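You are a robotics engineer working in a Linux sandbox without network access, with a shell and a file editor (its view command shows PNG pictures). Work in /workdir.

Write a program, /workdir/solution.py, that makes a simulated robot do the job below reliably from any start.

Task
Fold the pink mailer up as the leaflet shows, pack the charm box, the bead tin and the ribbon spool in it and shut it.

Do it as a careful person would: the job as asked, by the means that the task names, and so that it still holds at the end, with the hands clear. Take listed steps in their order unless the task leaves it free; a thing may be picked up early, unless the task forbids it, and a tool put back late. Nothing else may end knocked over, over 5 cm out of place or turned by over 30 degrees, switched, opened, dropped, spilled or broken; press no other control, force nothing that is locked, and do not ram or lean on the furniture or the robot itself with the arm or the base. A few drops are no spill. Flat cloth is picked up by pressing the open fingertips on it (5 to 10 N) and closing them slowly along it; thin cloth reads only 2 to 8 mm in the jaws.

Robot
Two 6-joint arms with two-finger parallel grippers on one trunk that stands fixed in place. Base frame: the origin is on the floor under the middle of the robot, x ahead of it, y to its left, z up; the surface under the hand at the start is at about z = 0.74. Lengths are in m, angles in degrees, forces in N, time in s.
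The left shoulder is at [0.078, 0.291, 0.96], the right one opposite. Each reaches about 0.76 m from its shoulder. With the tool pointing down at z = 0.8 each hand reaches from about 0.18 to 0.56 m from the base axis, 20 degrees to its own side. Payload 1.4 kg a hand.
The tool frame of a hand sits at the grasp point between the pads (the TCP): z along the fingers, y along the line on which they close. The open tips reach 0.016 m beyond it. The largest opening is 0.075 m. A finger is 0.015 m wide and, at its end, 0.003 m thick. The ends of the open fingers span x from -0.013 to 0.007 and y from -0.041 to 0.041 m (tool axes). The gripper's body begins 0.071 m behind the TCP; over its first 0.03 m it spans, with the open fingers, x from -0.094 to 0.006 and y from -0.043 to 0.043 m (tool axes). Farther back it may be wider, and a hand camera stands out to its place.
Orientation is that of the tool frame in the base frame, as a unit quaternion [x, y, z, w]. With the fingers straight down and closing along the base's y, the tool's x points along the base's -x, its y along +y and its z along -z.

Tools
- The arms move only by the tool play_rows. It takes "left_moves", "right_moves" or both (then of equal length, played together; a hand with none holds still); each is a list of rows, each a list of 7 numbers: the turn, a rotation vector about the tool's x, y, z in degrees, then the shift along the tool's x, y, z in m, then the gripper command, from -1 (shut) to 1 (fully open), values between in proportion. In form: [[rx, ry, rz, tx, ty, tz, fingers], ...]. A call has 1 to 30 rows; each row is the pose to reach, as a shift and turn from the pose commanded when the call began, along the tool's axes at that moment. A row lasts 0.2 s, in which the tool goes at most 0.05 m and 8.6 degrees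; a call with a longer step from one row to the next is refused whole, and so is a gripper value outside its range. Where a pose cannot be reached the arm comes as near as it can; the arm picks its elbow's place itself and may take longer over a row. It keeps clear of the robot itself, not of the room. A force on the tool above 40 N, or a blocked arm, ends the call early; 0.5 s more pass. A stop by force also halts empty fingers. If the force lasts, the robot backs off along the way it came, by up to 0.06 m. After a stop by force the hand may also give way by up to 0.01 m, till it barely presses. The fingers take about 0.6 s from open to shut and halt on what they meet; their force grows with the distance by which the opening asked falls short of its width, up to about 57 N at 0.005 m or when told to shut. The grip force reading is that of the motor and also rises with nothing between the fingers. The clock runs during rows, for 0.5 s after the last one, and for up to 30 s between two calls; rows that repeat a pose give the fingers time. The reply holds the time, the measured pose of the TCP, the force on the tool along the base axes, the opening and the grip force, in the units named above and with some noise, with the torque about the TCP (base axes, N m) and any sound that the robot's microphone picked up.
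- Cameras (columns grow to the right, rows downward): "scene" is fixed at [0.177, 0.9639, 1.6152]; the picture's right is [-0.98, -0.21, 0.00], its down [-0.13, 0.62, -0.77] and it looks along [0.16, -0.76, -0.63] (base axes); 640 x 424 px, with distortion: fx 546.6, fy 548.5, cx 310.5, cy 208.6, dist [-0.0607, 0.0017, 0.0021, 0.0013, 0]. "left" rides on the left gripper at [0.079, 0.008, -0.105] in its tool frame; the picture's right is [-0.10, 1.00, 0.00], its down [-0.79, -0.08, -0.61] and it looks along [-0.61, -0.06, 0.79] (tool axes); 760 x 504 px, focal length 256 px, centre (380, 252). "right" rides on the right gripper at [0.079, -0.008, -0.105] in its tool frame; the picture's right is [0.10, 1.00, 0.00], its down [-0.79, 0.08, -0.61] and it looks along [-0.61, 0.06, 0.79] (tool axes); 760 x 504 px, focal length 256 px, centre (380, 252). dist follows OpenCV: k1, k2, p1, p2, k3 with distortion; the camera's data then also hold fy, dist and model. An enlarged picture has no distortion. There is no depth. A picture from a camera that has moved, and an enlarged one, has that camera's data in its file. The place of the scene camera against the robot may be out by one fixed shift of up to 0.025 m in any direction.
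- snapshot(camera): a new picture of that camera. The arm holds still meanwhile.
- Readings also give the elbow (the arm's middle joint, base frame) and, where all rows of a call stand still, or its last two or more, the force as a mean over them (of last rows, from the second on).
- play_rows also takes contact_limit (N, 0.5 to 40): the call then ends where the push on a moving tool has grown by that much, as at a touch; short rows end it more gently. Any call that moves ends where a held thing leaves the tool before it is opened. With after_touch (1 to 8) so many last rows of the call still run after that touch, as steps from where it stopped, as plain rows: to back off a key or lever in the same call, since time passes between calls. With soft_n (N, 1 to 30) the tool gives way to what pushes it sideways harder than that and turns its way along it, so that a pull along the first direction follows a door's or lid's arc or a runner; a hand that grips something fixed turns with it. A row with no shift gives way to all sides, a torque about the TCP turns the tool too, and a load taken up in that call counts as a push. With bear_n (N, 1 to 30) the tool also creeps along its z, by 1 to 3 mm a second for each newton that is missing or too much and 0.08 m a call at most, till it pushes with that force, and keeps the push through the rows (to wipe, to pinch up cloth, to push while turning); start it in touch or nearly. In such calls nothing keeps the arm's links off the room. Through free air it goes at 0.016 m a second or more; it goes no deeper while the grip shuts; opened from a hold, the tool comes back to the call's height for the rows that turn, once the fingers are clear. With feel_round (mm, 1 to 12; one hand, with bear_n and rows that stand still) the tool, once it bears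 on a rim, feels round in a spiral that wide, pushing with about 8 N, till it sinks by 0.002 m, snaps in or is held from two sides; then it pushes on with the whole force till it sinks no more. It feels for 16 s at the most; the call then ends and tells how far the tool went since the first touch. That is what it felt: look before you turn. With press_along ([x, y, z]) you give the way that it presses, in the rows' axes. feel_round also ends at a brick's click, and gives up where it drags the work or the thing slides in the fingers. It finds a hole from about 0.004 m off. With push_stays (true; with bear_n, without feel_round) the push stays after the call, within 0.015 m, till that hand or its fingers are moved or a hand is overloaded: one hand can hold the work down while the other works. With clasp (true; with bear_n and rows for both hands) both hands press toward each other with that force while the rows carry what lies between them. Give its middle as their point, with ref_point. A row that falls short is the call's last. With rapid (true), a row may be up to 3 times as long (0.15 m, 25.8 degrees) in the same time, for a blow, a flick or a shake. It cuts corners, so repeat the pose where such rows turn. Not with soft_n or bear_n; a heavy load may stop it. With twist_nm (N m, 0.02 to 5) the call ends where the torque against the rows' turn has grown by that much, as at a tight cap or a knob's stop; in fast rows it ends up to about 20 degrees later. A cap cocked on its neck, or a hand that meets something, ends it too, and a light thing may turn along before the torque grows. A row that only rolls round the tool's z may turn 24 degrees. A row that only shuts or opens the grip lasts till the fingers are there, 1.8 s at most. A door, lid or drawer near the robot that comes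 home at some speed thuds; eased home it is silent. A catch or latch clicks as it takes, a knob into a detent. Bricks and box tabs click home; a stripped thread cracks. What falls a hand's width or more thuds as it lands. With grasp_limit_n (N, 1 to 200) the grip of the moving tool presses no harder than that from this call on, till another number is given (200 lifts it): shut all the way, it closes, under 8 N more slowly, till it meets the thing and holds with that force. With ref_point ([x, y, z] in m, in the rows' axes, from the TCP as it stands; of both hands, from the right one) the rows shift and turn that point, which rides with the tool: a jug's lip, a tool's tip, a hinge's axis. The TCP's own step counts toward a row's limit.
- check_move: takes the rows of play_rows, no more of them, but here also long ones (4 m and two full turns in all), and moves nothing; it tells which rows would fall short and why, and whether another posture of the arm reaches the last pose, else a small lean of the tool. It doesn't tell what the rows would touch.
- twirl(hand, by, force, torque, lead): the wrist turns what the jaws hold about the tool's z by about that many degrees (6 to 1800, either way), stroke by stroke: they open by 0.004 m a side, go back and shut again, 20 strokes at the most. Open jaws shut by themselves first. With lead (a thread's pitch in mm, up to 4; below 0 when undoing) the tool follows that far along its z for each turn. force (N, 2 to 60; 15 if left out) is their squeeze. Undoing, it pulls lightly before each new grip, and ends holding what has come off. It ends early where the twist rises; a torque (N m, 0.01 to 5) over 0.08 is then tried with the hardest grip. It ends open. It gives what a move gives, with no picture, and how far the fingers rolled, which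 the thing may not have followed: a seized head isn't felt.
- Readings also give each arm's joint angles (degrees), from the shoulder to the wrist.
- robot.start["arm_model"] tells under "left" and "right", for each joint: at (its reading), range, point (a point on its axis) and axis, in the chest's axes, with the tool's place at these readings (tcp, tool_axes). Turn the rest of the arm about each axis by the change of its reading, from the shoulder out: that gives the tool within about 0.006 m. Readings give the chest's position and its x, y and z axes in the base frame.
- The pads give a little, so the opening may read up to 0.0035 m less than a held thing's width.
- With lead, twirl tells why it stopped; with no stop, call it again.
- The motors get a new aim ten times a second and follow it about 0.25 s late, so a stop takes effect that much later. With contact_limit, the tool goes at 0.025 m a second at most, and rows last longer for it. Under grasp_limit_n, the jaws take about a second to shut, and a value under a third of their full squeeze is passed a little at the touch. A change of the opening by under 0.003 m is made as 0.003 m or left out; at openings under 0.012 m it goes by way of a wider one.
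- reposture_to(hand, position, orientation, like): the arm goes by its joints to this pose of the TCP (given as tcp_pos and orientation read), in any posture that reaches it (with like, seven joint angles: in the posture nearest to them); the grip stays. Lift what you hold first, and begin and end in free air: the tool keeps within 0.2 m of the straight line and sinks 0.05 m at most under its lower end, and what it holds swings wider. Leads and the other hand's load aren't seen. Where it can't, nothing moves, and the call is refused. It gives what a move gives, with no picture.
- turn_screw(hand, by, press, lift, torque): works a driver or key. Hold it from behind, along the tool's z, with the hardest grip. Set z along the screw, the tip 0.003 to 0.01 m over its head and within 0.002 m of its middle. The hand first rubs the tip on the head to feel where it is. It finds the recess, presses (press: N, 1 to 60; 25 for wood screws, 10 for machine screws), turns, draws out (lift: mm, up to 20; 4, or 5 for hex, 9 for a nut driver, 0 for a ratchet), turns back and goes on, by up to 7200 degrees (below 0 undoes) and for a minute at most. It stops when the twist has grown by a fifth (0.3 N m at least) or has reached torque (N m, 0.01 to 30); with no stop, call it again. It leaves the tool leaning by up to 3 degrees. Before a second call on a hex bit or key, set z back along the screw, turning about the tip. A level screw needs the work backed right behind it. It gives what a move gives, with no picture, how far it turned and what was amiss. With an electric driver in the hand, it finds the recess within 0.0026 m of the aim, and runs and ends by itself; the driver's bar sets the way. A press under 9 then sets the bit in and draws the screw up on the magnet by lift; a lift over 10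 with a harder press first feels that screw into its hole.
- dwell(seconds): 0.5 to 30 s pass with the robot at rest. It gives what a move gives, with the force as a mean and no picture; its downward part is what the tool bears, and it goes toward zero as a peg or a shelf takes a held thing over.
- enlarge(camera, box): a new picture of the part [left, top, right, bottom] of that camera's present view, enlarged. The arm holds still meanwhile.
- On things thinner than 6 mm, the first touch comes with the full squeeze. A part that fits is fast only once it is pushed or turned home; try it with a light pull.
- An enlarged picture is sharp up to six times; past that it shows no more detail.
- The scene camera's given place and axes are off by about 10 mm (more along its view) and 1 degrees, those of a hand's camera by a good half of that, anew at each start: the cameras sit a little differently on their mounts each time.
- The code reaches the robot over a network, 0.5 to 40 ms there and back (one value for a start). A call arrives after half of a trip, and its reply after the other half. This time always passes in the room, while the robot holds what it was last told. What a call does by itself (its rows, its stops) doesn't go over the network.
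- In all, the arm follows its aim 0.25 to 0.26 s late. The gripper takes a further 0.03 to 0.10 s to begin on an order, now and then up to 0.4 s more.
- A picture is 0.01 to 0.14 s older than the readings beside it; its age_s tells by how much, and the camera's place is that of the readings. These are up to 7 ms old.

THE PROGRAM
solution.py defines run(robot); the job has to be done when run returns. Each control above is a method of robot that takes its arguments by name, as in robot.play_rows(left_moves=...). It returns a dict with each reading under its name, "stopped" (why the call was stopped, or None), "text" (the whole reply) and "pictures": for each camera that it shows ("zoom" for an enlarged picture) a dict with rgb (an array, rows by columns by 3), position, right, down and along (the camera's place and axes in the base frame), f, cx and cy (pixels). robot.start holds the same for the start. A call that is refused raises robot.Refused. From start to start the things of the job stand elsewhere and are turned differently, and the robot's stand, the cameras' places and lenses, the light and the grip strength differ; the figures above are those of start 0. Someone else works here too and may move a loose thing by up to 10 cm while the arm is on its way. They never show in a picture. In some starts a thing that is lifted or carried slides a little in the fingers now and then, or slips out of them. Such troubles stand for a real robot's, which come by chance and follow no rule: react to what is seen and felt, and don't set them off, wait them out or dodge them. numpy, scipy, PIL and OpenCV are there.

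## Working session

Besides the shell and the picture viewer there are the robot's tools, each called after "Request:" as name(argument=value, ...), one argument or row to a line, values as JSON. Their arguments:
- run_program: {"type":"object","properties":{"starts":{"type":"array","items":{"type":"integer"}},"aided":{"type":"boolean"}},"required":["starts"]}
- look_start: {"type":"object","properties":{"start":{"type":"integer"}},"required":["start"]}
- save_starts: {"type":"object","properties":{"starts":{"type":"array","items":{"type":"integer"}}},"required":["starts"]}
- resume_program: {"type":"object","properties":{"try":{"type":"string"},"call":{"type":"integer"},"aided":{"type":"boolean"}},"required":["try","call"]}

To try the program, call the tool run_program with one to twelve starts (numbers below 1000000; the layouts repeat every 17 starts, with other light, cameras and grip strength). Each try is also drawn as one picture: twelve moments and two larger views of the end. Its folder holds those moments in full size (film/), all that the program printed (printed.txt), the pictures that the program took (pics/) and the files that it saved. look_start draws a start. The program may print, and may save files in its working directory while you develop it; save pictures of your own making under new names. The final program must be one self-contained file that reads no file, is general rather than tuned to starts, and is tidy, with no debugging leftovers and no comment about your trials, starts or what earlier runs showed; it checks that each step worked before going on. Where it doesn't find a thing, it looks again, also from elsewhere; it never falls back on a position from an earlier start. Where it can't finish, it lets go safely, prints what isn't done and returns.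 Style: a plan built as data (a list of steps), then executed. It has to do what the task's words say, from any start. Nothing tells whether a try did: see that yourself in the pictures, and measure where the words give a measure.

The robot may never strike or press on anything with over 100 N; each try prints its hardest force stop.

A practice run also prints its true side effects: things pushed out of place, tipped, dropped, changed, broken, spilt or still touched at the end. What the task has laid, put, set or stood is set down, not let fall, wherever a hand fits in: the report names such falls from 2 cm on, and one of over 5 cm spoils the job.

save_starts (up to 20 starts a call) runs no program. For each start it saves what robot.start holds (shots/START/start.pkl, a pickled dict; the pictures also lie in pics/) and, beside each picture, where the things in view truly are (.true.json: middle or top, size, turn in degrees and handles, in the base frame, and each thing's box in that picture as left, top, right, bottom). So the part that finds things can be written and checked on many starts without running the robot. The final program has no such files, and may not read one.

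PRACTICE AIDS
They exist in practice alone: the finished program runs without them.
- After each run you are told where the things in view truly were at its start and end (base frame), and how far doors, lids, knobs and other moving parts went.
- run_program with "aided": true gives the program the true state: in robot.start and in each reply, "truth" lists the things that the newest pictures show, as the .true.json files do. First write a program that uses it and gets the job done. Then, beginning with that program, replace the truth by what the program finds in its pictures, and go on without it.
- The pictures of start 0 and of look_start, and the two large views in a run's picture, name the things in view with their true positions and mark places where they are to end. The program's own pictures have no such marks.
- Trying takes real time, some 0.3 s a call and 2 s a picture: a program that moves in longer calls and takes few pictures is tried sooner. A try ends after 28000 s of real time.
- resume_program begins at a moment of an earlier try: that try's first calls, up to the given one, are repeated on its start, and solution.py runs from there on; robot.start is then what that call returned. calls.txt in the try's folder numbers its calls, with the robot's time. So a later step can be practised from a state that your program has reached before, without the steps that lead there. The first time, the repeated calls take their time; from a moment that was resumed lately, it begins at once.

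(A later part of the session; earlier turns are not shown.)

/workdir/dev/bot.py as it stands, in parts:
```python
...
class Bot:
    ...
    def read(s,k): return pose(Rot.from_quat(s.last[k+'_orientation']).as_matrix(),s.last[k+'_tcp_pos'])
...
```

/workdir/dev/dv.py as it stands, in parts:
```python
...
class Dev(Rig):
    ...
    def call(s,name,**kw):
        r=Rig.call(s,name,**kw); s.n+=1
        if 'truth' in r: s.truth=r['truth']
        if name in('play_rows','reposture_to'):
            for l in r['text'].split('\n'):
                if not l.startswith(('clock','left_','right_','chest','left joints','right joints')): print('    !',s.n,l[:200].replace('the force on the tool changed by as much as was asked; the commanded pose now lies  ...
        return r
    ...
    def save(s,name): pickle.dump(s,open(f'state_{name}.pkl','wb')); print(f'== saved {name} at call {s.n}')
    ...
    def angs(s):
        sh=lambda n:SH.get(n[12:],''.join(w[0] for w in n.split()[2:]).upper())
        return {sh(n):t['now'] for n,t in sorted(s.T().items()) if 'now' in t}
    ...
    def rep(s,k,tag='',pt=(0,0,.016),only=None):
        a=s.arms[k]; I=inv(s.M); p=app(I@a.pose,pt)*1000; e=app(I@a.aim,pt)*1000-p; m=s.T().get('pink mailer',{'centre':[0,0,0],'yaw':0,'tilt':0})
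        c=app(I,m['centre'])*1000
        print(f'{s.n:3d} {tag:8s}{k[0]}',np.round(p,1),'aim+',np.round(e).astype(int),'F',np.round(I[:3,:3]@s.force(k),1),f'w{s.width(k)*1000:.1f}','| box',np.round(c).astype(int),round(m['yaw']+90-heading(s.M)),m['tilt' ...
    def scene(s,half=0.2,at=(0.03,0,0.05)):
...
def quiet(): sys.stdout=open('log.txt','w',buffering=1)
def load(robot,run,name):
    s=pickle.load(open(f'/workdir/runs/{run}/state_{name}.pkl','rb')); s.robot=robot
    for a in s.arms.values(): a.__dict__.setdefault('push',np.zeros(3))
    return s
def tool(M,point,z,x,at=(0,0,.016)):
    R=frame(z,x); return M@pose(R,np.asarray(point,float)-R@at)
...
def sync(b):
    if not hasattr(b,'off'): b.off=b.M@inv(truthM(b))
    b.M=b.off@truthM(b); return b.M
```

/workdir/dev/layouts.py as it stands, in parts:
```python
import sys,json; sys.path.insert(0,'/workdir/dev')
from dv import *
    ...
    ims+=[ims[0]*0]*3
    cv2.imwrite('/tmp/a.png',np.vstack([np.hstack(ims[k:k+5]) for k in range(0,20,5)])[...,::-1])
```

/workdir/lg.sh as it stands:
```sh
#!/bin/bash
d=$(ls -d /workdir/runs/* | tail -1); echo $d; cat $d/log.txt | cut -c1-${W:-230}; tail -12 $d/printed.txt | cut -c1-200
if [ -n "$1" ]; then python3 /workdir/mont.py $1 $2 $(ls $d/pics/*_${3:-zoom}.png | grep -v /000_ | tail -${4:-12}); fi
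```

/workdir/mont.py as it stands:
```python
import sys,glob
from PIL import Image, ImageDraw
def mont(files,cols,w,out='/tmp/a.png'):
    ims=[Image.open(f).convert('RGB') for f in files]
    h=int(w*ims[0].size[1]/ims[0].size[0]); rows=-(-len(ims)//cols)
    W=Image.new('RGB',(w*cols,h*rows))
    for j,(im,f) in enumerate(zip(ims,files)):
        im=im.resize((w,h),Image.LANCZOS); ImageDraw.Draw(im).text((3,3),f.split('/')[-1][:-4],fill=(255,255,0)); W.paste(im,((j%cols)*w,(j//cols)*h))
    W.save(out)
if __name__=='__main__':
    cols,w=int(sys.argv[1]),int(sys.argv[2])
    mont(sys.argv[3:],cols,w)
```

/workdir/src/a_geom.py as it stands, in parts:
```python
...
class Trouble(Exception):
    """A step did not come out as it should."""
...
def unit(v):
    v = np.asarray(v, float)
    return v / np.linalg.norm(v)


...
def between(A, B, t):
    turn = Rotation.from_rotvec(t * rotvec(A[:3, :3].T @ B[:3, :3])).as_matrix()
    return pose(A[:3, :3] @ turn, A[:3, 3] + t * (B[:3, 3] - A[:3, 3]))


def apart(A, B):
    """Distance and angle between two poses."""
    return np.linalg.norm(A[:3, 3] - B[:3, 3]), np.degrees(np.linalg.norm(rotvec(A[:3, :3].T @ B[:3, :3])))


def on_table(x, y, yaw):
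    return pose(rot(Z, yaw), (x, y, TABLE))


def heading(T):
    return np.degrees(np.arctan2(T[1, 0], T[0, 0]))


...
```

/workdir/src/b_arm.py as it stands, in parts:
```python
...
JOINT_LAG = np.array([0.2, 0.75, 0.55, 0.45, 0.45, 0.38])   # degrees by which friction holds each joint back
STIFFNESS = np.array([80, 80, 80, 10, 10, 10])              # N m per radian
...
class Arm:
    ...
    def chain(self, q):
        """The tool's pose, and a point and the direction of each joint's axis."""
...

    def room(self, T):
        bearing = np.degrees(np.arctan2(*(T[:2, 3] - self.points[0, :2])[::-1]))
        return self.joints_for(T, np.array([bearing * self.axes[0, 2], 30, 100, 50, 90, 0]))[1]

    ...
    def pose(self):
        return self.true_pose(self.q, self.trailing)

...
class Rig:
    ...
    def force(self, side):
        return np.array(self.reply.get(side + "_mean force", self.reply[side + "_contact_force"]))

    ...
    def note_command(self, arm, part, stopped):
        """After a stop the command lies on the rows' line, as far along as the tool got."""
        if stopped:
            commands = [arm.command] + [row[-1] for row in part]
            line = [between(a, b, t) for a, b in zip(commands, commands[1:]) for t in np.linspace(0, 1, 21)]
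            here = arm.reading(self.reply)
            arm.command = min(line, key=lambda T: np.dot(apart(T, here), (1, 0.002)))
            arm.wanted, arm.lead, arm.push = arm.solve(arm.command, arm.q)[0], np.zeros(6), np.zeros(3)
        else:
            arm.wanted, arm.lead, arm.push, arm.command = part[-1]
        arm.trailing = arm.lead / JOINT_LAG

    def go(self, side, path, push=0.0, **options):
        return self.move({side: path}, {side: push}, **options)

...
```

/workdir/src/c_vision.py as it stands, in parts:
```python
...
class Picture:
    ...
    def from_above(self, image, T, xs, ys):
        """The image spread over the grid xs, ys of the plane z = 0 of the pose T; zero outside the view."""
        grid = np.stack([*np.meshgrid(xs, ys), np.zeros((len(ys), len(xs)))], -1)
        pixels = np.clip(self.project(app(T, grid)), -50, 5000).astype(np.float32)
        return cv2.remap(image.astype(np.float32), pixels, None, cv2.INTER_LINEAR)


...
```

```bash
cd /workdir; ./lg.sh; cat > /tmp/h.py <<'EOF'
import sys; sys.path.insert(0,'/workdir/dev')
from dv import *
import dv
o=pickle.load(open(sorted(glob.glob('/workdir/runs/*/hand.pkl'))[-1],'rb')); ims=[]
for i,(p,T,w) in enumerate(o):
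    # rectify onto tool plane facing camera
    c=app(inv(T),p.pose[:3,3]); print(i,c.round(3),w)
    if i in(0,): F=T@pose(np.column_stack([X,Z,-Y])); xs=np.arange(-.14,.14,.0005)
    elif i in(2,3,5): F=T@pose(np.column_stack([Y,Z,X]),(-.0,0,0)); xs=np.arange(-.14,.14,.0005)
    else: continue
    ys=np.arange(-.24,.03,.0005)
    im=np.clip(255*(p.from_above(p.rgb,F,xs,ys)/255)**.55,0,255).astype(np.uint8).copy()
    for k in range(-140,141,20): cv2.line(im,(2*(k+140),0),(2*(k+140),540),(255,255,0) if k else (255,0,0),1) if k%40==0 else 0; cv2.putText(im,str(k),(2*(k+140),535),0,.35,(255,0,0))
    for k in range(-240,21,20): cv2.line(im,(0,2*(k+240)),(560,2*(k+240)),(255,255,0) if k else (255,0,0),1) if k%40==0 else 0; cv2.putText(im,str(k),(0,2*(k+240)),0,.35,(255,0,0))
    ims.append(im)
cv2.imwrite('/tmp/a.png',np.vstack([np.hstack(ims[:2]),np.hstack(ims[2:])])[...,::-1])
EOF
python3 /tmp/h.py
```

```text
/workdir/runs/017_start3
0 [-0.026  0.422 -0.066] 0.075
1 [-0.317  0.282 -0.077] 0.075
2 [-0.422 -0.024 -0.069] 0.075
3 [-0.422 -0.026 -0.07 ] 0.0
4 [ 0.275  0.318 -0.07 ] 0.0
5 [ 0.423  0.026 -0.069] 0.04
```

View /tmp/a.png

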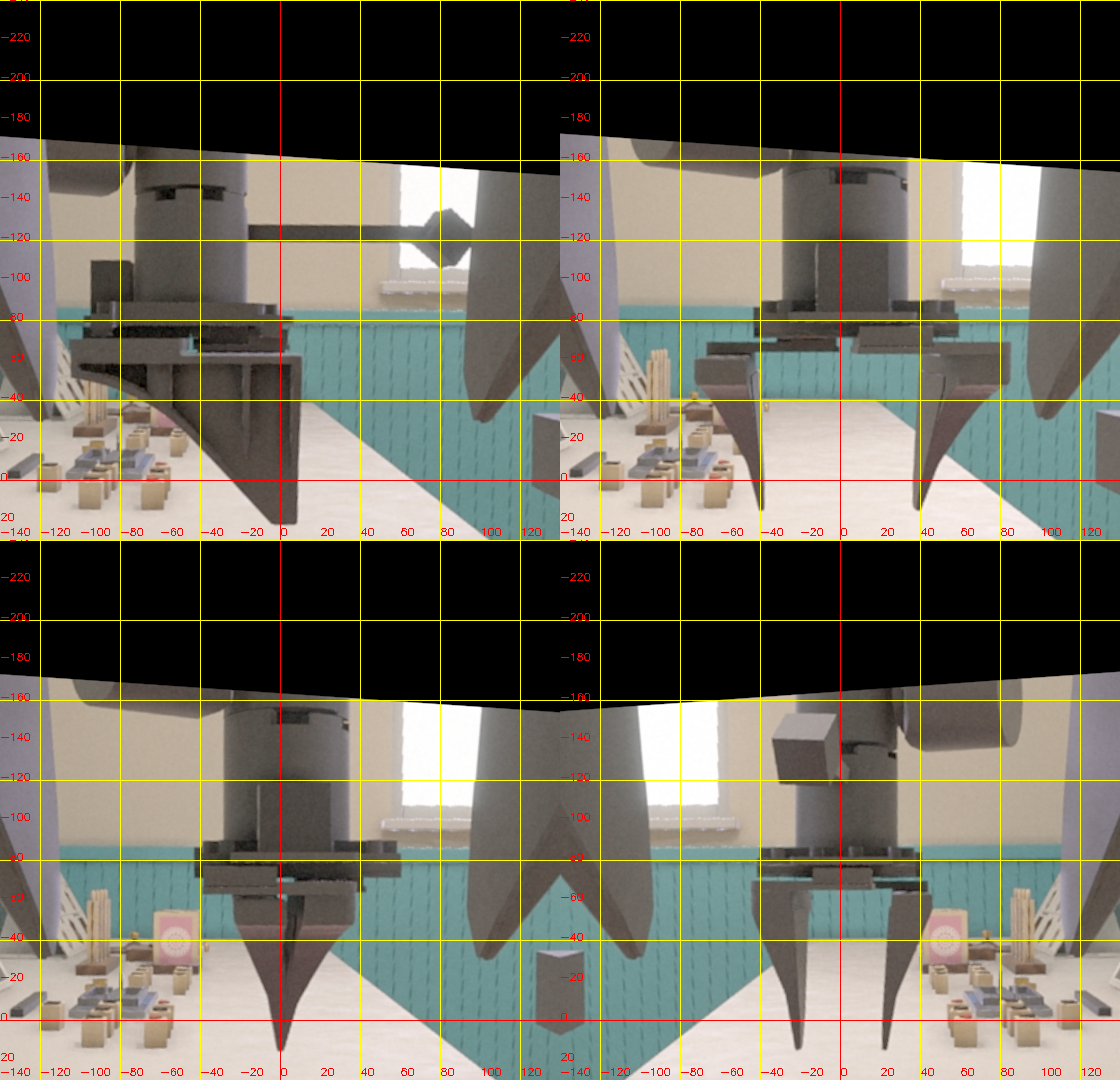

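```bash
cd /workdir; cat > solution.py <<'EOF'
import sys; sys.path.insert(0,'/workdir/dev')
from dv import *
def run(robot):
    quiet(); b=load(robot,'007_start3','cal'); M=sync(b)
    D=lambda M,h:tool(M,(0.03,-0.02,h),(0.1,0,-1),(-1,0,0))
    b.go('right',[D(M,.05),D(M,.012)],opening=0.075); b.go('right',[D(M,.002),D(M,.002)],[0*Z,-8*Z],step=0.01,linger=1); b.rep('right','press')
    G=on_table(0.385,-0.17,0)
    b.go('right',D(G,.002),-8*Z,step=0.01,linger=2); b.M=G; b.rep('right','dragged')
    b.go('right',[D(G,.004),D(G,.06)]); b.rep('right','up'); M=sync(b); print(M[:3,3],heading(M))
    w=0.04; at=(0,w/2,0.016); R=b.M[:3,:3]
    t=8;N=7
    F=lambda u,h,t=t:tool(b.M,(u,-0.06,h),(sin(t),0,-cos(t)),(0,-1,0),at)
    A=lambda a,r=0.0618,t=t:F(-0.059-r*cos(a),r*sin(a),t)
    b.go('right',F(-0.135,0.06),opening=w)
    H=lambda h:tool(M,(0.02,0.08,h),(0.3,-.7,-1),(-1,0,0))
    b.go('left',[H(0.06),H(0.015)],opening=0); b.go('left',H(0.002),step=0.01);  b.go('left',H(0.002),-12*Z,step=0.01,linger=2); b.rep('left','hold')
    b.save('held')
    b.go('right',F(-0.13,0.008))
    b.go('right',[F(-0.128,0),F(-0.121,0),F(-0.121,0)],[(0,0,-1.5),R@(2,0,-1.5),R@(N,0,-1.5)],step=0.005); b.rep('right','at edge',at)
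    for a in (3,6,10,15,20,25,30,35,40,45):
        b.go('right',A(a),R@(N*cos(a),0,-N*sin(a)),step=0.01); b.rep('right',f'a{a}',at)
        if b.angs()['FW']<a/4 and a>9: break
    b.go('right',A(a,0.08)); b.rep('right','off',at)
    b.call('dwell',seconds=3); b.rep('right','3s',at)
    b.save('fw')
EOF
```

```text
(no output)
```

Request:
resume_program(
  try="007_start3",
  call=67,
  aided=true,
)

```text
start 3: the program ran to its end; ended at 104 s after 15 calls; force stops 0; side effects: order box is still touched; picture: runs/018_start3/film.png
truly, at the start (base frame, m): pink mailer middle [0.344, -0.135, 0.741], turned -83.0 degrees; charm box middle [0.335, 0.172, 0.752], turned -99.0 degrees; pink mailer inside top [0.348, -0.134, 0.743], turned -83.0 degrees; bead tin middle [0.422, 0.152, 0.752], turned -113.0 degrees; ribbon spool middle [0.51, 0.132, 0.752], turned -88.0 degrees; pink mailer front wall middle [0.255, -0.146, 0.741], turned to 0.0 degrees (shut 90.0, open 0.0); order tray middle [0.422, 0.152, 0.744], turned -103.0 degrees; pink mailer left outer wall middle [0.329, -0.01, 0.741], turned to -0.0 degrees (shut 90.0, open 0.0); pink mailer left front ear middle [0.242, -0.03, 0.741], turned to -0.0 degrees (shut 90.0, open 0.0); pink mailer back wall middle [0.434, -0.123, 0.741], turned to -0.0 degrees (shut 90.0, open 0.0); pink mailer left inner wall middle [0.321, 0.058, 0.741], turned to 0.0 degrees (shut 90.0, open 0.0); pink mailer right outer wall middle [0.36, -0.259, 0.741], turned to -0.0 degrees (shut 90.0, open 0.0); pink mailer right front ear middle [0.27, -0.261, 0.741], turned to -0.0 degrees (shut 90.0, open 0.0); pink mailer left wall top middle [0.325, 0.024, 0.741], turned to 0.0 degrees (shut 90.0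, open 0.0); pink mailer left back ear middle [0.419, -0.008, 0.741], turned to 0.0 degrees (shut 90.0, open 0.0); pink mailer right back ear middle [0.447, -0.239, 0.741], turned to 0.0 degrees (shut 90.0, open 0.0)
truly, at the end (base frame, m): pink mailer middle [0.367, -0.157, 0.741], turned -78.0 degrees; charm box middle [0.335, 0.172, 0.752], turned -99.0 degrees; pink mailer inside top [0.371, -0.157, 0.743], turned -78.0 degrees; bead tin middle [0.422, 0.152, 0.752], turned -113.0 degrees; ribbon spool middle [0.51, 0.132, 0.752], turned -88.0 degrees; pink mailer left outer wall middle [0.342, -0.035, 0.742], turned to 0.0 degrees (shut 90.0, open 0.0); pink mailer left wall top middle [0.335, -0.001, 0.742], turned to 0.0 degrees (shut 90.0, open 0.0); pink mailer front wall middle [0.279, -0.176, 0.742], turned to 0.0 degrees (shut 90.0, open 0.0); pink mailer left back ear middle [0.431, -0.026, 0.742], turned to 0.0 degrees (shut 90.0, open 0.0); pink mailer right front ear middle [0.303, -0.289, 0.742], turned to 0.0 degrees (shut 90.0, open 0.0); pink mailer left inner wall middle [0.328, 0.033, 0.742], turned to -0.0 degrees (shut 90.0, open 0.0); pink mailer left front ear middle [0.256, -0.062, 0.742], turned to 0.0 degrees (shut 90.0, open 0.0); pink mailer back wall middle [0.456, -0.139, 0.742], turned to 0.0 degrees (shut 90.0, open 0.0); pink mailer right outer wall middle [0.392, -0.28, 0.742], turned to 0.0 degrees (shut 90.0, open 0.0); pink mailer left lid wing middle [0.522, -0.018, 0.742], turned to 0.0 degrees (shut 90.0, open 0.0); pink mailer right wall top middle [0.399, -0.314, 0.742], turned to -0.0 degrees (shut 90.0, open 0.0)
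truly, parts that move: pink mailer front wall turns from 90 (shut) to 0 (open) degrees: 0 at the start, 0 to 0 on the way, 0 at the end; pink mailer left outer wall turns from 90 (shut) to 0 (open) degrees: -0 at the start, -0 to -0 on the way, 0 at the end; pink mailer left front ear turns from 90 (shut) to 0 (open) degrees: -0 at the start, -0 to -0 on the way, 0 at the end; pink mailer back wall turns from 90 (shut) to 0 (open) degrees: -0 at the start, -0 to -0 on the way, 0 at the end; pink mailer left inner wall turns from 90 (shut) to 0 (open) degrees: 0 at the start, 0 to 0 on the way, -0 at the end; pink mailer right outer wall turns from 90 (shut) to 0 (open) degrees: -0 at the start, -0 to -0 on the way, 0 at the end; pink mailer right front ear turns from 90 (shut) to 0 (open) degrees: -0 at the start, -0 to -0 on the way, 0 at the end; pink mailer left wall top turns from 90 (shut) to 0 (open) degrees: 0 at the start, 0 to 0 on the way, 0 at the end
```

```bash
cd /workdir; ./lg.sh
```

```text
/workdir/runs/018_start3
 69 press   r [ 29.3 -21.8   1.8] aim+ [1 2 0] F [ 0.9 -0.6 12.2] w75.0 | box [5 4 1] 0 0 
 70 dragged r [  6.6 -13.1   1.9] aim+ [23 -7  0] F [-3.1  2.8  9.1] w74.8 | box [-28  15   1] 7 0 
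 71 up      r [ 28.5 -17.8  61.4] aim+ [ 1 -2 -1] F [-0.5  0.2  0.7] w75.0 | box [-26  13   2] 8 0 
[ 0.35341035 -0.161662    0.74      ] 7.029867698501087
 75 hold    l [19.4 83.3 -0.9] aim+ [ 1 -3  3] F [ 0.   0.8 14. ] w0.0 | box [6 4 1] 1 0 
== saved held at call 75
 77 at edge r [-67.2 -43.4  11.3] aim+ [-54 -17 -11] F [-0.2  0.  -0.1] w40.0 | box [14  3  1] 5 0 
 78 a3      r [-61.2 -41.7  18. ] aim+ [-60 -18 -15] F [ 0.   0.3 -1.9] w40.0 | box [14  3  1] 5 0 
 79 a6      r [-60.1 -41.2  21.2] aim+ [-60 -19 -15] F [-0.2 -0.6 -0.7] w40.0 | box [14  3  1] 5 0 
 80 a10     r [-63.3 -43.4  24.2] aim+ [-57 -17 -13] F [ 0.5  0.9 -0.8] w40.0 | box [14  3  1] 5 0 
 81 off     r [-137.1  -66.    12.6] aim+ [-1  6  1] F [ 0.5  1.  -0.4] w40.0 | box [14  3  1] 5 0 
 82 3s      r [-137.3  -66.2   12.5] aim+ [-1  6  1] F [ 0.8  0.1 -0.5] w40.0 | box [14  3  1] 5 0 
== saved fw at call 82
```

```bash
cd /workdir; python3 - <<'EOF'
s=open('src/b_arm.py').read()
s=s.replace('''    def room(self, T):''','''    def felt(self):
        """The force with which the fingertips push, as the joints' give tells it."""
        T, points, axes = self.chain(self.q)
        levers = np.cross(axes, app(T, (0, 0, 0.016)) - points) / (STIFFNESS * JOINT_LAG)[:, None]
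        return self.push + np.linalg.lstsq(levers, np.radians(self.wanted - self.q) / JOINT_LAG, rcond=None)[0]

    def room(self, T):''')
open('src/b_arm.py','w').write(s)
s=open('dev/dv.py').read()
s=s.replace("'F',np.round(I[:3,:3]@s.force(k),1)","'F',np.round(-I[:3,:3]@s.force(k),1),'felt',np.round(I[:3,:3]@a.felt(),1)")
open('dev/dv.py','w').write(s)
EOF
cat > solution.py <<'EOF'
import sys; sys.path.insert(0,'/workdir/dev')
from dv import *
def run(robot):
    quiet(); b=load(robot,'007_start3','cal'); M=sync(b)
    D=lambda M,h:tool(M,(0.0,-0.0,h),(0.0,0,-1),(-1,0,0))
    b.go('right',[D(M,.05),D(M,.012)],opening=0.075); b.go('right',[D(M,.002),D(M,.002)],[0*Z,-4*Z],step=0.01,linger=1); b.rep('right','press')
    G=on_table(0.385,-0.16,0); d=unit(G[:3,3]-M[:3,3])
    b.go('right',[D(between(M,G,.05),.002),D(between(M,G,.5),.002)],-4*Z+2*d,step=0.01,linger=2); b.M=between(M,G,.5); b.rep('right','dragged')
    b.go('right',D(G,.002),-4*Z+2*d,step=0.01,linger=2); b.M=G; b.rep('right','dragged')
    b.go('right',[D(G,.004),D(G,.06)]); b.rep('right','up'); M=sync(b); print(M[:3,3],heading(M))
    w=0.04; at=(0,w/2,0.016); R=b.M[:3,:3]
    t=8;N=6
    F=lambda u,h,t=t:tool(b.M,(u,-0.035,h),(sin(t),0,-cos(t)),(0,-1,0),at)
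    b.go('right',F(-0.135,0.06),opening=w)
    H=lambda h:tool(M,(0.04,0.0,h),(0.1,-.7,-1),(-.6,1,0))
    b.go('left',[H(0.06),H(0.015)],opening=0); b.go('left',H(0.002),step=0.01);  b.go('left',H(0.002),-16*Z,step=0.01,linger=2); b.rep('left','hold')
    b.save('held')
    b.go('right',F(-0.128,0.008))
    b.go('right',[F(-0.127,0),F(-0.127,0)],[0*Z,-2*Z],step=0.005); b.rep('right','down',at)
    b.go('right',F(-0.100,0),-2*Z,step=0.005); b.rep('right','slid',at)
    r=-0.059-app(inv(b.M)@b.arms['right'].pose,at)[0]
    A=lambda a,r=r,t=t:F(-0.059-r*cos(a),r*sin(a),t)
    b.go('right',A(0),R@(N,0,-2),step=0.005); b.rep('right','at edge',at)
    for a in (3,6,10,15,20,25,30,35,40,45):
        P=4*min(a/20,1)
        b.go('right',A(a),R@(N*cos(a)+P*sin(a),0,P*cos(a)-N*sin(a)),step=0.01); b.rep('right',f'a{a}',at)
        if b.angs()['FW']<a/4 and a>9: break
    b.go('right',A(a,0.08)); b.rep('right','off',at)
    b.call('dwell',seconds=3); b.rep('right','3s',at)
    b.save('fw')
EOF
```

```text
(no output)
```

Request:
resume_program(
  try="007_start3",
  call=67,
  aided=true,
)

```text
start 3: the program ran to its end; ended at 108 s after 18 calls; force stops 0; side effects: order box is still touched; picture: runs/019_start3/film.png
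truly, at the start (base frame, m): pink mailer middle [0.344, -0.135, 0.741], turned -83.0 degrees; charm box middle [0.335, 0.172, 0.752], turned -99.0 degrees; pink mailer inside top [0.348, -0.134, 0.743], turned -83.0 degrees; bead tin middle [0.422, 0.152, 0.752], turned -113.0 degrees; ribbon spool middle [0.51, 0.132, 0.752], turned -88.0 degrees; pink mailer front wall middle [0.255, -0.146, 0.741], turned to 0.0 degrees (shut 90.0, open 0.0); order tray middle [0.422, 0.152, 0.744], turned -103.0 degrees; pink mailer left outer wall middle [0.329, -0.01, 0.741], turned to -0.0 degrees (shut 90.0, open 0.0); pink mailer left front ear middle [0.242, -0.03, 0.741], turned to -0.0 degrees (shut 90.0, open 0.0); pink mailer back wall middle [0.434, -0.123, 0.741], turned to -0.0 degrees (shut 90.0, open 0.0); pink mailer left inner wall middle [0.321, 0.058, 0.741], turned to 0.0 degrees (shut 90.0, open 0.0); pink mailer right outer wall middle [0.36, -0.259, 0.741], turned to -0.0 degrees (shut 90.0, open 0.0); pink mailer right front ear middle [0.27, -0.261, 0.741], turned to -0.0 degrees (shut 90.0, open 0.0); pink mailer left wall top middle [0.325, 0.024, 0.741], turned to 0.0 degrees (shut 90.0, open 0.0); pink mailer left back ear middle [0.419, -0.008, 0.741], turned to 0.0 degrees (shut 90.0, open 0.0); pink mailer right back ear middle [0.447, -0.239, 0.741], turned to 0.0 degrees (shut 90.0, open 0.0)
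truly, at the end (base frame, m): pink mailer middle [0.374, -0.149, 0.741], turned -82.0 degrees; charm box middle [0.335, 0.172, 0.752], turned -99.0 degrees; pink mailer inside top [0.378, -0.148, 0.743], turned -82.0 degrees; bead tin middle [0.422, 0.152, 0.752], turned -113.0 degrees; ribbon spool middle [0.51, 0.132, 0.752], turned -88.0 degrees; pink mailer back wall middle [0.464, -0.136, 0.742], turned to 0.0 degrees (shut 90.0, open 0.0); pink mailer front wall middle [0.285, -0.161, 0.742], turned to 0.1 degrees (shut 90.0, open 0.0); pink mailer right front ear middle [0.302, -0.276, 0.742], turned to 0.0 degrees (shut 90.0, open 0.0); pink mailer left back ear middle [0.447, -0.021, 0.742], turned to 0.0 degrees (shut 90.0, open 0.0); pink mailer left outer wall middle [0.357, -0.025, 0.742], turned to 0.0 degrees (shut 90.0, open 0.0); pink mailer right back ear middle [0.479, -0.252, 0.742], turned to 0.0 degrees (shut 90.0, open 0.0); pink mailer lid middle [0.552, -0.124, 0.742], turned to -0.0 degrees (shut 90.0, open 0.0); pink mailer right outer wall middle [0.392, -0.272, 0.742], turned to 0.1 degrees (shut 90.0, open 0.0); pink mailer left wall top middle [0.353, 0.01, 0.742], turned to -0.0 degrees (shut 90.0, open 0.0); pink mailer left front ear middle [0.27, -0.046, 0.742], turned to 0.0 degrees (shut 90.0, open 0.0); pink mailer left lid wing middle [0.539, -0.02, 0.742], turned to 0.0 degrees (shut 90.0, open 0.0)
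truly, parts that move: pink mailer front wall turns from 90 (shut) to 0 (open) degrees: 0 at the start, 0 to 7.1 on the way, 0.1 at the end; pink mailer left outer wall turns from 90 (shut) to 0 (open) degrees: -0 at the start, -0 to -0 on the way, 0 at the end; pink mailer left front ear turns from 90 (shut) to 0 (open) degrees: -0 at the start, -0 to -0 on the way, 0 at the end; pink mailer back wall turns from 90 (shut) to 0 (open) degrees: -0 at the start, -0 to -0 on the way, 0 at the end; pink mailer left inner wall turns from 90 (shut) to 0 (open) degrees: 0 at the start, 0 to 0 on the way, 0 at the end; pink mailer right outer wall turns from 90 (shut) to 0 (open) degrees: -0 at the start, -0 to 0.1 on the way, 0.1 at the end; pink mailer right front ear turns from 90 (shut) to 0 (open) degrees: -0 at the start, -0 to -0 on the way, 0 at the end; pink mailer left wall top turns from 90 (shut) to 0 (open) degrees: 0 at the start, 0 to 0 on the way, -0 at the end
```

```bash
cd /workdir; ./lg.sh
```

```text
/workdir/runs/019_start3
 69 press   r [-0.7  0.4  1.9] aim+ [1 0 0] F [-1.7 -1.4 -8.9] felt [ 0.2 -0.3 -4.2] w75.0 | box [5 4 1] 0 0 
 70 dragged r [-0.1  0.1  1.9] aim+ [0 0 0] F [ 2.2 -0.3 -3.9] felt [ 1.8 -0.8 -4.7] w75.0 | box [-3  8  1] 5 0 
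 71 dragged r [1.6 0.5 1.7] aim+ [-2 -1  0] F [ 2.2  0.  -3.1] felt [ 1.7 -0.6 -4.6] w75.0 | box [-11  11   1] 8 0 
 72 up      r [ 0.5  1.3 61.6] aim+ [-1 -1 -2] F [0.1 0.8 1. ] felt [ 0.   0.1 -2.3] w75.0 | box [-11  11   2] 8 0 
[ 0.36890587 -0.15384862  0.74      ] 7.266174843770181
 76 hold    l [38.8  3.4 -1.1] aim+ [ 1 -3  3] F [ -0.1  -0.3 -18.2] felt [  0.1   0.2 -15. ] w0.0 | box [6 4 1] 1 0 
== saved held at call 76
 78 down    r [-129.7  -37.7   -0.4] aim+ [3 3 0] F [ 0.2 -0.9 -6.7] felt [-0.5  0.7  0.2] w40.0 | box [6 4 1] 1 0 
 79 slid    r [-127.6  -38.8    0.6] aim+ [27  4 -1] F [  7.5  -2.9 -14.1] felt [ 4.5 -1.6 -9.4] w39.5 | box [6 4 1] 1 0 
 80 at edge r [-118.9  -36.9    1.2] aim+ [-9  2 -1] F [2.9 0.9 1.9] felt [3.9 1.3 1.4] w40.3 | box [6 4 1] 1 0 
 81 a3      r [-118.6  -37.3    4.6] aim+ [-9  2 -1] F [2.6 1.4 2. ] felt [3.4 1.5 5. ] w40.3 | box [6 4 1] 1 0 FW=4
 82 a6      r [-118.4  -37.3    8.7] aim+ [-9  2 -2] F [3.8 0.  2.9] felt [3.9 1.5 4.4] w40.3 | box [6 4 2] 1 0 FW=7
 83 a10     r [-84.9 -22.6  23.8] aim+ [-42 -13 -12] F [-0.3 -0.4 -0.3] felt [ 2.3  0.3 -1.7] w40.0 | box [6 4 1] 1 0 
 84 off     r [-138.2  -39.8   14.5] aim+ [ 0  5 -1] F [-0.5 -1.3  0.3] felt [-0.9  1.2  2.8] w40.0 | box [6 4 1] 1 0 
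 85 3s      r [-138.3  -39.9   14.4] aim+ [ 0  5 -1] F [-0.8 -0.2  0.4] felt [-1.1  1.2  3.4] w40.0 | box [6 4 1] 1 0 
== saved fw at call 85
```

```bash
cd /workdir; cat > solution.py <<'EOF'
import sys; sys.path.insert(0,'/workdir/dev')
from dv import *
def run(robot):
    quiet(); b=load(robot,'019_start3','held'); M=sync(b)
    w=0.04; at=(0,w/2,0.016); R=b.M[:3,:3]
    H=lambda h:tool(M,(0.04,0.0,h),(0.1,-.7,-1),(-.6,1,0))
    b.go('left',H(0.002),R@(-3,0,-22),step=0.01,linger=2); b.rep('left','hold')
    for t,N in ((8,7),(2,7),(-2,7),(-7,7),(3,14)):
        print('tilt',t,N); sync(b)
        F=lambda u,h,t=t:tool(b.M,(u,-0.025,h),(sin(t),0,-cos(t)),(0,-1,0),at)
        b.go('right',[F(-0.135,0.02),F(-0.124,0.008)],linger=1)
        b.go('right',[F(-0.123,0),F(-0.123,0)],[0*Z,-3*Z],step=0.005); b.rep('right','down',at)
        b.go('right',F(-0.119,0),R@(3,0,-3),step=0.005); b.rep('right','slid',at)
        r=-0.059-app(inv(b.M)@b.arms['right'].pose,at)[0]
        A=lambda a,r=r,t=t:F(-0.059-r*cos(a),r*sin(a),t)
        b.go('right',A(0),R@(N,0,-2),step=0.005); b.rep('right','at edge',at)
        for a in (3,6,9,12,15,18,22,26,30,35,40,45):
            P=4*min(a/20,1)
            b.go('right',A(a),R@(N*cos(a)+P*sin(a),0,P*cos(a)-N*sin(a)),step=0.01); b.rep('right',f'a{a}',at)
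            if b.angs()['FW']<a/4 and a>5: break
        b.go('right',A(a,0.08)); b.rep('right','off',at)
        if b.angs()['FW']>3: break
    b.call('dwell',seconds=3); b.rep('right','3s',at)
    b.save('fw')
EOF
```

```text
(no output)
```

Request:
resume_program(
  try="019_start3",
  call=76,
  aided=true,
)

```text
start 3: the program crashed; ended at 139 s after 36 calls; force stops 0; side effects: order box is still touched; picture: runs/020_start3/film.png
truly, at the start (base frame, m): pink mailer middle [0.344, -0.135, 0.741], turned -83.0 degrees; charm box middle [0.335, 0.172, 0.752], turned -99.0 degrees; pink mailer inside top [0.348, -0.134, 0.743], turned -83.0 degrees; bead tin middle [0.422, 0.152, 0.752], turned -113.0 degrees; ribbon spool middle [0.51, 0.132, 0.752], turned -88.0 degrees; pink mailer front wall middle [0.255, -0.146, 0.741], turned to 0.0 degrees (shut 90.0, open 0.0); order tray middle [0.422, 0.152, 0.744], turned -103.0 degrees; pink mailer left outer wall middle [0.329, -0.01, 0.741], turned to -0.0 degrees (shut 90.0, open 0.0); pink mailer left front ear middle [0.242, -0.03, 0.741], turned to -0.0 degrees (shut 90.0, open 0.0); pink mailer back wall middle [0.434, -0.123, 0.741], turned to -0.0 degrees (shut 90.0, open 0.0); pink mailer left inner wall middle [0.321, 0.058, 0.741], turned to 0.0 degrees (shut 90.0, open 0.0); pink mailer right outer wall middle [0.36, -0.259, 0.741], turned to -0.0 degrees (shut 90.0, open 0.0); pink mailer right front ear middle [0.27, -0.261, 0.741], turned to -0.0 degrees (shut 90.0, open 0.0); pink mailer left wall top middle [0.325, 0.024, 0.741], turned to 0.0 degrees (shut 90.0, open 0.0); pink mailer left back ear middle [0.419, -0.008, 0.741], turned to 0.0 degrees (shut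 90.0, open 0.0); pink mailer right back ear middle [0.447, -0.239, 0.741], turned to 0.0 degrees (shut 90.0, open 0.0)
truly, at the end (base frame, m): pink mailer middle [0.406, -0.14, 0.741], turned -82.0 degrees; charm box middle [0.335, 0.172, 0.752], turned -99.0 degrees; pink mailer inside top [0.41, -0.14, 0.743], turned -82.0 degrees; ribbon spool middle [0.51, 0.132, 0.752], turned -88.0 degrees; pink mailer front wall middle [0.316, -0.153, 0.742], turned to 0.0 degrees (shut 90.0, open 0.0); pink mailer back wall middle [0.496, -0.128, 0.741], turned to -0.0 degrees (shut 90.0, open 0.0); pink mailer left outer wall middle [0.388, -0.017, 0.742], turned to 0.0 degrees (shut 90.0, open 0.0); pink mailer right outer wall middle [0.423, -0.264, 0.742], turned to 0.0 degrees (shut 90.0, open 0.0); pink mailer right front ear middle [0.334, -0.268, 0.742], turned to 0.0 degrees (shut 90.0, open 0.0); pink mailer left back ear middle [0.478, -0.013, 0.742], turned to 0.0 degrees (shut 90.0, open 0.0); pink mailer left front ear middle [0.301, -0.038, 0.742], turned to 0.0 degrees (shut 90.0, open 0.0); pink mailer right back ear middle [0.51, -0.243, 0.742], turned to 0.1 degrees (shut 90.0, open 0.0); pink mailer left wall top middle [0.383, 0.018, 0.742], turned to -0.0 degrees (shut 90.0, open 0.0); pink mailer right wall top middle [0.428, -0.299, 0.742], turned to -0.0 degrees (shut 90.0, open 0.0); pink mailer lid middle [0.584, -0.115, 0.742], turned to 0.0 degrees (shut 90.0, open 0.0); pink mailer left inner wall middle [0.379, 0.052, 0.742], turned to 0.0 degrees (shut 90.0, open 0.0)
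truly, parts that move: pink mailer front wall turns from 90 (shut) to 0 (open) degrees: 0 at the start, 0 to 0.4 on the way, 0 at the end; pink mailer left outer wall turns from 90 (shut) to 0 (open) degrees: -0 at the start, -0 to -0 on the way, 0 at the end; pink mailer left front ear turns from 90 (shut) to 0 (open) degrees: -0 at the start, -0 to -0 on the way, 0 at the end; pink mailer back wall turns from 90 (shut) to 0 (open) degrees: -0 at the start, -0 to -0 on the way, -0 at the end; pink mailer left inner wall turns from 90 (shut) to 0 (open) degrees: 0 at the start, 0 to 0 on the way, 0 at the end; pink mailer right outer wall turns from 90 (shut) to 0 (open) degrees: -0 at the start, -0 to -0 on the way, 0 at the end; pink mailer right front ear turns from 90 (shut) to 0 (open) degrees: -0 at the start, -0 to -0 on the way, 0 at the end; pink mailer left wall top turns from 90 (shut) to 0 (open) degrees: 0 at the start, 0 to 0 on the way, -0 at the end
Traceback (most recent call last):
  File "solution.py", line 21, in run
    b.go('right',A(a,0.08)); b.rep('right','off',at)
    ~~~~^^^^^^^^^^^^^^^^^^^
  File "/workdir/src/b_arm.py", line 187, in go
    return self.move({side: path}, {side: push}, **options)
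           ~~~~~~~~~^^^^^^^^^^^^^^^^^^^^^^^^^^^^^^^^^^^^^^^
  File "/workdir/src/b_arm.py", line 161, in move
    stopped = self.call("play_rows", **moves, **options)["stopped"]
              ~~~~~~~~~^^^^^^^^^^^^^^^^^^^^^^^^^^^^^^^^^
  File "/workdir/dev/dv.py", line 8, in call
    r=Rig.call(s,name,**kw); s.n+=1
  File "/workdir/src/b_arm.py", line 118, in call
    reply = getattr(self.robot, name)(**arguments)
Refused: row 1 steps farther than a row can; nothing moved
```

```bash
cd /workdir; ./lg.sh
```

```text
/workdir/runs/020_start3
    ! 77 stops so far: 1
    ! 77 stopped in row 4 (left hand): the arm was blocked (hand on something outside); the commanded pose is now the measured one
 77 hold    l [39.4 -1.   4. ] aim+ [-46  86 -93] F [ -2.9  -0.4 -22.6] felt [  0.2  -1.7 -18.8] w0.0 | box [5 4 1] 1 0 
tilt 8 7
    ! 78 stops so far: 1
    ! 79 stops so far: 1
 79 down    r [-125.   -25.5   -0.5] aim+ [2 0 0] F [ 1.2 -1.8 -9.1] felt [-0.1  0.5 -0.5] w40.0 | box [5 5 1] 1 0 
    ! 80 stops so far: 1
 80 slid    r [-120.4  -25.9   -0. ] aim+ [1 1 0] F [ 4.1 -0.4 -6.8] felt [2.8 0.8 0.3] w40.3 | box [5 5 2] 1 0 
    ! 81 stops so far: 1
 81 at edge r [-92.8 -18.6   2.2] aim+ [-28  -7  -2] F [1.8 0.5 0.3] felt [1.1 1.  4.5] w40.3 | box [33 10  1] 0 0 
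    ! 82 stops so far: 1
 82 a3      r [-71.7  -9.4  15.7] aim+ [-49 -16 -12] F [-0.2  0.   0.8] felt [1.1 0.3 0.5] w40.0 | box [39 10  1] 1 0 
    ! 83 stops so far: 1
 83 a6      r [-66.8  -7.7  19.5] aim+ [-53 -17 -13] F [-0.5 -0.1  1.1] felt [-0.3  0.3  2.1] w40.0 | box [39 10  1] 1 0 
    ! 84 stops so far: 1
 84 off     r [-137.6  -28.8    8.2] aim+ [-1  4  0] F [-0.9  0.   0.9] felt [-1.6  1.3  5.7] w40.0 | box [39 10  1] 1 0 
tilt 2 7
    ! 85 right hand out of reach, approached as far as the arm can: row 3 (row 3: the arm would meet the other arm; short by 0.021 m and 1.0 degrees)
    ! 85 stops so far: 1
    ! 86 stops so far: 1
 86 down    r [-141.3  -26.     7.2] aim+ [18  1 -7] F [-0.5 -0.3 -0.6] felt [ 1.9 -1.6 -8.9] w40.0 | box [5 5 1] 1 0 
    ! 87 right hand out of reach, approached as far as the arm can: row 2 (row 2: the arm would meet the other arm; short by 0.011 m and 2.0 degrees)
    ! 87 stops so far: 1
 87 slid    r [-139.5  -25.5    5.9] aim+ [20  0 -6] F [ 1.  -0.3  0.2] felt [ 4.6 -1.9 -8. ] w40.0 | box [5 5 1] 1 0 
    ! 88 stops so far: 1
 88 at edge r [-122.2  -16.4   14.5] aim+ [-17  -9 -15] F [-1.4 -0.8 -0.2] felt [  6.8  -2.4 -15.1] w40.0 | box [5 5 1] 1 0 
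    ! 89 stops so far: 1
 89 a3      r [-123.6  -18.6   20.4] aim+ [-16  -6 -16] F [-1.3  0.3  0.2] felt [  7.5  -2.3 -14.8] w40.0 | box [5 5 1] 1 0 
    ! 90 stops so far: 1
 90 a6      r [-117.7  -16.1   26. ] aim+ [-22  -9 -18] F [ 1.5 -0.1  0.8] felt [  7.6  -2.2 -15.4] w40.0 | box [5 5 1] 1 0 
    ! 91 stops so far: 1
 91 off     r [-167.3  -28.5   24.3] aim+ [ 29   3 -16] F [ 0.6 -0.1 -1.3] felt [  4.5  -2.8 -16. ] w40.0 | box [5 5 1] 1 0 
tilt -2 7
    ! 92 stops so far: 1
    ! 93 stops so far: 1
 93 down    r [-160.2  -29.     7.2] aim+ [37  4 -7] F [-0.2  0.5 -0.3] felt [ 3.  -1.8 -6.4] w40.0 | box [5 5 1] 1 0 
    ! 94 right hand out of reach, approached as far as the arm can: row 2 (row 2: the arm would meet the other arm; short by 0.012 m and 2.0 degrees)
    ! 94 stops so far: 1
 94 slid    r [-159.2  -29.5    6.8] aim+ [40  4 -7] F [ 1.8 -0.9 -1.6] felt [ 6.  -1.8 -5.1] w39.8 | box [5 5 1] 1 0 
    ! 95 stops so far: 1
 95 at edge r [-162.5  -17.5   12.8] aim+ [  3  -8 -13] F [-1.5 -0.9  0.8] felt [  8.3  -3.8 -19. ] w40.0 | box [5 5 1] 1 0 
    ! 96 stops so far: 1
 96 a3      r [-163.4  -19.    19. ] aim+ [  4  -6 -14] F [ 0.1 -0.6  1.3] felt [  8.4  -3.6 -16.6] w40.0 | box [5 5 1] 1 0 
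    ! 97 stops so far: 1
 97 a6      r [-158.2  -16.9   24.9] aim+ [ -1  -8 -14] F [0.3 0.6 0.6] felt [  8.4  -3.5 -17. ] w40.0 | box [5 5 1] 1 0 
    ! 98 stops so far: 1
 98 off     r [-197.8  -34.7   22. ] aim+ [ 59  10 -14] F [ 0.3 -0.   0.1] felt [ 5.5 -2.3 -7.2] w40.0 | box [5 5 1] 1 0 
tilt -7 7
    ! 99 right hand out of reach, approached as far as the arm can: row 2 (row 2: the arm would meet the other arm; short by 0.004 m and 0.0 degrees)
    ! 99 stops so far: 1
    ! 100 stops so far: 1
100 down    r [-181.   -31.6   10.1] aim+ [ 58   7 -10] F [-0.2  0.6 -2.9] felt [ 5.9 -1.   1.8] w40.0 | box [5 5 1] 1 0 
    ! 101 right hand out of reach, approached as far as the arm can: row 2 (row 2: the arm would meet the other arm; short by 0.007 m and 1.0 degrees)
    ! 101 stops so far: 1
101 slid    r [-179.9  -32.3    9.9] aim+ [ 61   7 -10] F [ 0.8  0.1 -2.8] felt [ 9.1 -0.7  3.8] w39.8 | box [5 5 1] 1 0 
    ! 102 stops so far: 1
102 at edge r [-199.8  -17.8   17.4] aim+ [ 20  -7 -17] F [-1.8 -0.4 -0.2] felt [  8.9  -4.3 -17.3] w40.0 | box [5 5 1] 1 0 
    ! 103 stops so far: 1
103 a3      r [-201.8  -19.3   25.2] aim+ [ 22  -6 -19] F [-0.4  1.1  0.7] felt [  9.1  -4.3 -17.3] w40.0 | box [5 5 1] 1 0 
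    ! 104 stops so far: 1
104 a6      r [-195.7  -17.1   32.3] aim+ [ 16  -8 -20] F [ 0.1 -0.1  0.9] felt [  9.   -4.3 -19.7] w40.0 | box [5 5 1] 1 0 
    ! 105 stops so far: 1
105 off     r [-214.9  -36.2   28.3] aim+ [ 76  11 -20] F [0.4 0.1 0.4] felt [ 8.3 -1.1  0.5] w40.0 | box [5 5 1] 1 0 
tilt 3 14
    ! 106 stops so far: 1
    ! 107 stops so far: 1
107 down    r [-201.   -35.5   14.2] aim+ [ 78  10 -14] F [-0.6 -0.2  0.3] felt [  7.5  -4.2 -16.6] w40.0 | box [6 5 1] 1 0 
    ! 108 stops so far: 1
108 slid    r [-180.1  -32.3   11. ] aim+ [ 61   7 -11] F [ 1.6  0.4 -0.1] felt [  8.7  -4.  -16.3] w40.0 | box [6 5 1] 1 0 
    ! 109 stops so far: 1
109 at edge r [-146.8   -4.    34.6] aim+ [-33 -21 -35] F [-0.7 -0.5  0.3] felt [ 27.9  -5.1 -57.5] w40.0 | box [6 5 1] 1 0 
    ! 110 stops so far: 1
110 a3      r [-144.    -4.3   41.1] aim+ [-36 -21 -35] F [-0.2 -0.8  0.6] felt [ 27.4  -4.9 -53.9] w40.0 | box [6 5 1] 1 0 
    ! 111 stops so far: 1
111 a6      r [-141.2   -2.4   48.6] aim+ [-38 -23 -36] F [0.3 0.7 0.4] felt [ 27.5  -4.6 -53.1] w40.0 | box [6 5 1] 1 0 
    stopped = self.call("play_rows", **moves, **options)["stopped"]
              ~~~~~~~~~^^^^^^^^^^^^^^^^^^^^^^^^^^^^^^^^^
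  File "/workdir/dev/dv.py", line 8, in call
    r=Rig.call(s,name,**kw); s.n+=1
  File "/workdir/src/b_arm.py", line 118, in call
    reply = getattr(self.robot, name)(**arguments)
           ~~~~~~~~~~~~^^
Refused: row 1 steps farther than a row can; nothing moved
```

```bash
cd /workdir; python3 - <<'EOF'
s=open('src/b_arm.py').read()
s=s.replace('''            stopped = self.call("play_rows", **moves, **options)["stopped"]
''','''            check = self.robot.check_move(**moves)["text"]
            if "fall short" in check:
                raise Trouble(check)
            stopped = self.call("play_rows", **moves, **options)["stopped"]
''')
s=s.replace('''            arm.command = min(line, key=lambda T: np.dot(apart(T, here), (1, 0.002)))
''','''            arm.command = min(line, key=lambda T: np.dot(apart(T, here), (1, 0.002)))
            if "the measured one" in self.reply["text"]:
                arm.command = here
''')
open('src/b_arm.py','w').write(s)
s=open('dev/dv.py').read()
s=s.replace("'chest',","'chest','stops so',")
open('dev/dv.py','w').write(s)
s=open('src/b_arm.py').read()
s=s.replace('self.robot.check_move(**moves)["text"]','self.call("check_move", **moves)["text"]')
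open('src/b_arm.py','w').write(s)
EOF
cat > solution.py <<'EOF'
import sys; sys.path.insert(0,'/workdir/dev')
from dv import *
def run(robot):
    quiet(); b=load(robot,'019_start3','held'); M=sync(b)
    w=0.04; at=(0,-w/2,0.016); R=b.M[:3,:3]
    b.go('right',tool(M,(-0.085,-0.155,0.04),(0,0,-1),(-1,0,0),at))
    N=5
    F=lambda v,h,t:tool(b.M,(-0.084,v,h),(0,sin(t),-cos(t)),(-1,0,0),at)
    t=3
    b.go('right',F(-0.149,0.008,t),linger=1)
    b.go('right',[F(-0.148,0,t),F(-0.148,0,t)],[0*Z,-2*Z],step=0.005); b.rep('right','down',at)
    b.go('right',F(-0.143,0,t),R@(0,2.5,-2),step=0.005); b.rep('right','slid',at)
    r=-0.09-app(inv(b.M)@b.arms['right'].pose,at)[1]
    A=lambda a,r=r,t=t,dz=0:F(-0.09-r*cos(a),r*sin(a)+dz,t)
    b.go('right',A(0),R@(0,N,-2),step=0.005); b.rep('right','at edge',at)
    for a in (5,10,15,20,25,30,35,40,45,50):
        P=1.6*min(a/20,1)
        b.go('right',A(a),R@(0,N*cos(a)+P*sin(a),P*cos(a)-N*sin(a)),step=0.01); b.rep('right',f'a{a}',at)
        if b.angs()['RFE']<a/4 and a>5: break
    b.go('right',A(a,0.075)); b.rep('right','off',at)
    b.call('dwell',seconds=3); b.rep('right','3s',at)
    b.save('ear')
    if b.angs()['RFE']<10: return
    b.go('right',[F(-0.17,0.02,10),F(-0.16,0.003,30)],opening=0); at=(0,-0.003,0.016)
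    B=lambda a,r=0.04,t=30:F(-0.09-r*cos(a)-0.003*sin(a),max(0.003,r*sin(a)-0.003*cos(a)),t)
    b.go('right',B(5)); b.rep('right','under',at); last=5
    for a in (50,70,90,110,130):
        b.go('right',[B(x) for x in np.arange(last,a+1,5)],R@(0,2*sin(a),2*cos(a)),step=0.01,linger=1); b.rep('right',f'a{a}',at)
        b.go('right',[B(x) for x in np.arange(a,a-46,-5)],step=0.01); b.rep('right','back',at); last=a-45
    b.call('dwell',seconds=20); b.rep('right','20s',at)
EOF
```

```text
(no output)
```

Request:
resume_program(
  try="019_start3",
  call=76,
  aided=true,
)

```text
start 3: the program ran to its end; ended at 168 s after 58 calls; force stops 0; side effects: order box is still touched; order box right front ear is still touched; picture: runs/021_start3/film.png
truly, at the start (base frame, m): pink mailer middle [0.344, -0.135, 0.741], turned -83.0 degrees; charm box middle [0.335, 0.172, 0.752], turned -99.0 degrees; pink mailer inside top [0.348, -0.134, 0.743], turned -83.0 degrees; bead tin middle [0.422, 0.152, 0.752], turned -113.0 degrees; ribbon spool middle [0.51, 0.132, 0.752], turned -88.0 degrees; pink mailer front wall middle [0.255, -0.146, 0.741], turned to 0.0 degrees (shut 90.0, open 0.0); order tray middle [0.422, 0.152, 0.744], turned -103.0 degrees; pink mailer left outer wall middle [0.329, -0.01, 0.741], turned to -0.0 degrees (shut 90.0, open 0.0); pink mailer left front ear middle [0.242, -0.03, 0.741], turned to -0.0 degrees (shut 90.0, open 0.0); pink mailer back wall middle [0.434, -0.123, 0.741], turned to -0.0 degrees (shut 90.0, open 0.0); pink mailer left inner wall middle [0.321, 0.058, 0.741], turned to 0.0 degrees (shut 90.0, open 0.0); pink mailer right outer wall middle [0.36, -0.259, 0.741], turned to -0.0 degrees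 (shut 90.0, open 0.0); pink mailer right front ear middle [0.27, -0.261, 0.741], turned to -0.0 degrees (shut 90.0, open 0.0); pink mailer left wall top middle [0.325, 0.024, 0.741], turned to 0.0 degrees (shut 90.0, open 0.0); pink mailer left back ear middle [0.419, -0.008, 0.741], turned to 0.0 degrees (shut 90.0, open 0.0); pink mailer right back ear middle [0.447, -0.239, 0.741], turned to 0.0 degrees (shut 90.0, open 0.0)
truly, at the end (base frame, m): pink mailer middle [0.374, -0.147, 0.741], turned -83.0 degrees; charm box middle [0.335, 0.172, 0.752], turned -99.0 degrees; pink mailer inside top [0.378, -0.147, 0.743], turned -83.0 degrees; bead tin middle [0.422, 0.152, 0.752], turned -113.0 degrees; ribbon spool middle [0.51, 0.132, 0.752], turned -88.0 degrees; pink mailer right front ear middle [0.297, -0.25, 0.768], turned to 85.0 degrees (shut 90.0, open 0.0); pink mailer back wall middle [0.464, -0.136, 0.741], turned to 0.0 degrees (shut 90.0, open 0.0); pink mailer right outer wall middle [0.39, -0.271, 0.742], turned to 0.0 degrees (shut 90.0, open 0.0); pink mailer right wall top middle [0.394, -0.306, 0.742], turned to -0.0 degrees (shut 90.0, open 0.0); pink mailer front wall middle [0.285, -0.159, 0.742], turned to 0.0 degrees (shut 90.0, open 0.0); pink mailer left back ear middle [0.448, -0.021, 0.742], turned to 0.0 degrees (shut 90.0, open 0.0); pink mailer left outer wall middle [0.359, -0.023, 0.742], turned to 0.0 degrees (shut 90.0, open 0.0); pink mailer right inner wall middle [0.399, -0.34, 0.742], turned to -0.0 degrees (shut 90.0, open 0.0); pink mailer right back ear middle [0.477, -0.252, 0.742], turned to 0.0 degrees (shut 90.0, open 0.0); pink mailer lid middle [0.552, -0.125, 0.741], turned to -0.0 degrees (shut 90.0, open 0.0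); pink mailer left wall top middle [0.354, 0.011, 0.742], turned to -0.0 degrees (shut 90.0, open 0.0)
truly, parts that move: pink mailer front wall turns from 90 (shut) to 0 (open) degrees: 0 at the start, 0 to 0.1 on the way, 0 at the end; pink mailer left outer wall turns from 90 (shut) to 0 (open) degrees: -0 at the start, -0 to -0 on the way, 0 at the end; pink mailer left front ear turns from 90 (shut) to 0 (open) degrees: -0 at the start, -0 to -0 on the way, 0 at the end; pink mailer back wall turns from 90 (shut) to 0 (open) degrees: -0 at the start, -0 to -0 on the way, 0 at the end; pink mailer left inner wall turns from 90 (shut) to 0 (open) degrees: 0 at the start, 0 to 0 on the way, 0 at the end; pink mailer right outer wall turns from 90 (shut) to 0 (open) degrees: -0 at the start, -0 to -0 on the way, 0 at the end; pink mailer right front ear turns from 90 (shut) to 0 (open) degrees: -0 at the start, -0 to 127.7 on the way, 85 at the end; pink mailer left wall top turns from 90 (shut) to 0 (open) degrees: 0 at the start, 0 to 0 on the way, -0 at the end
```

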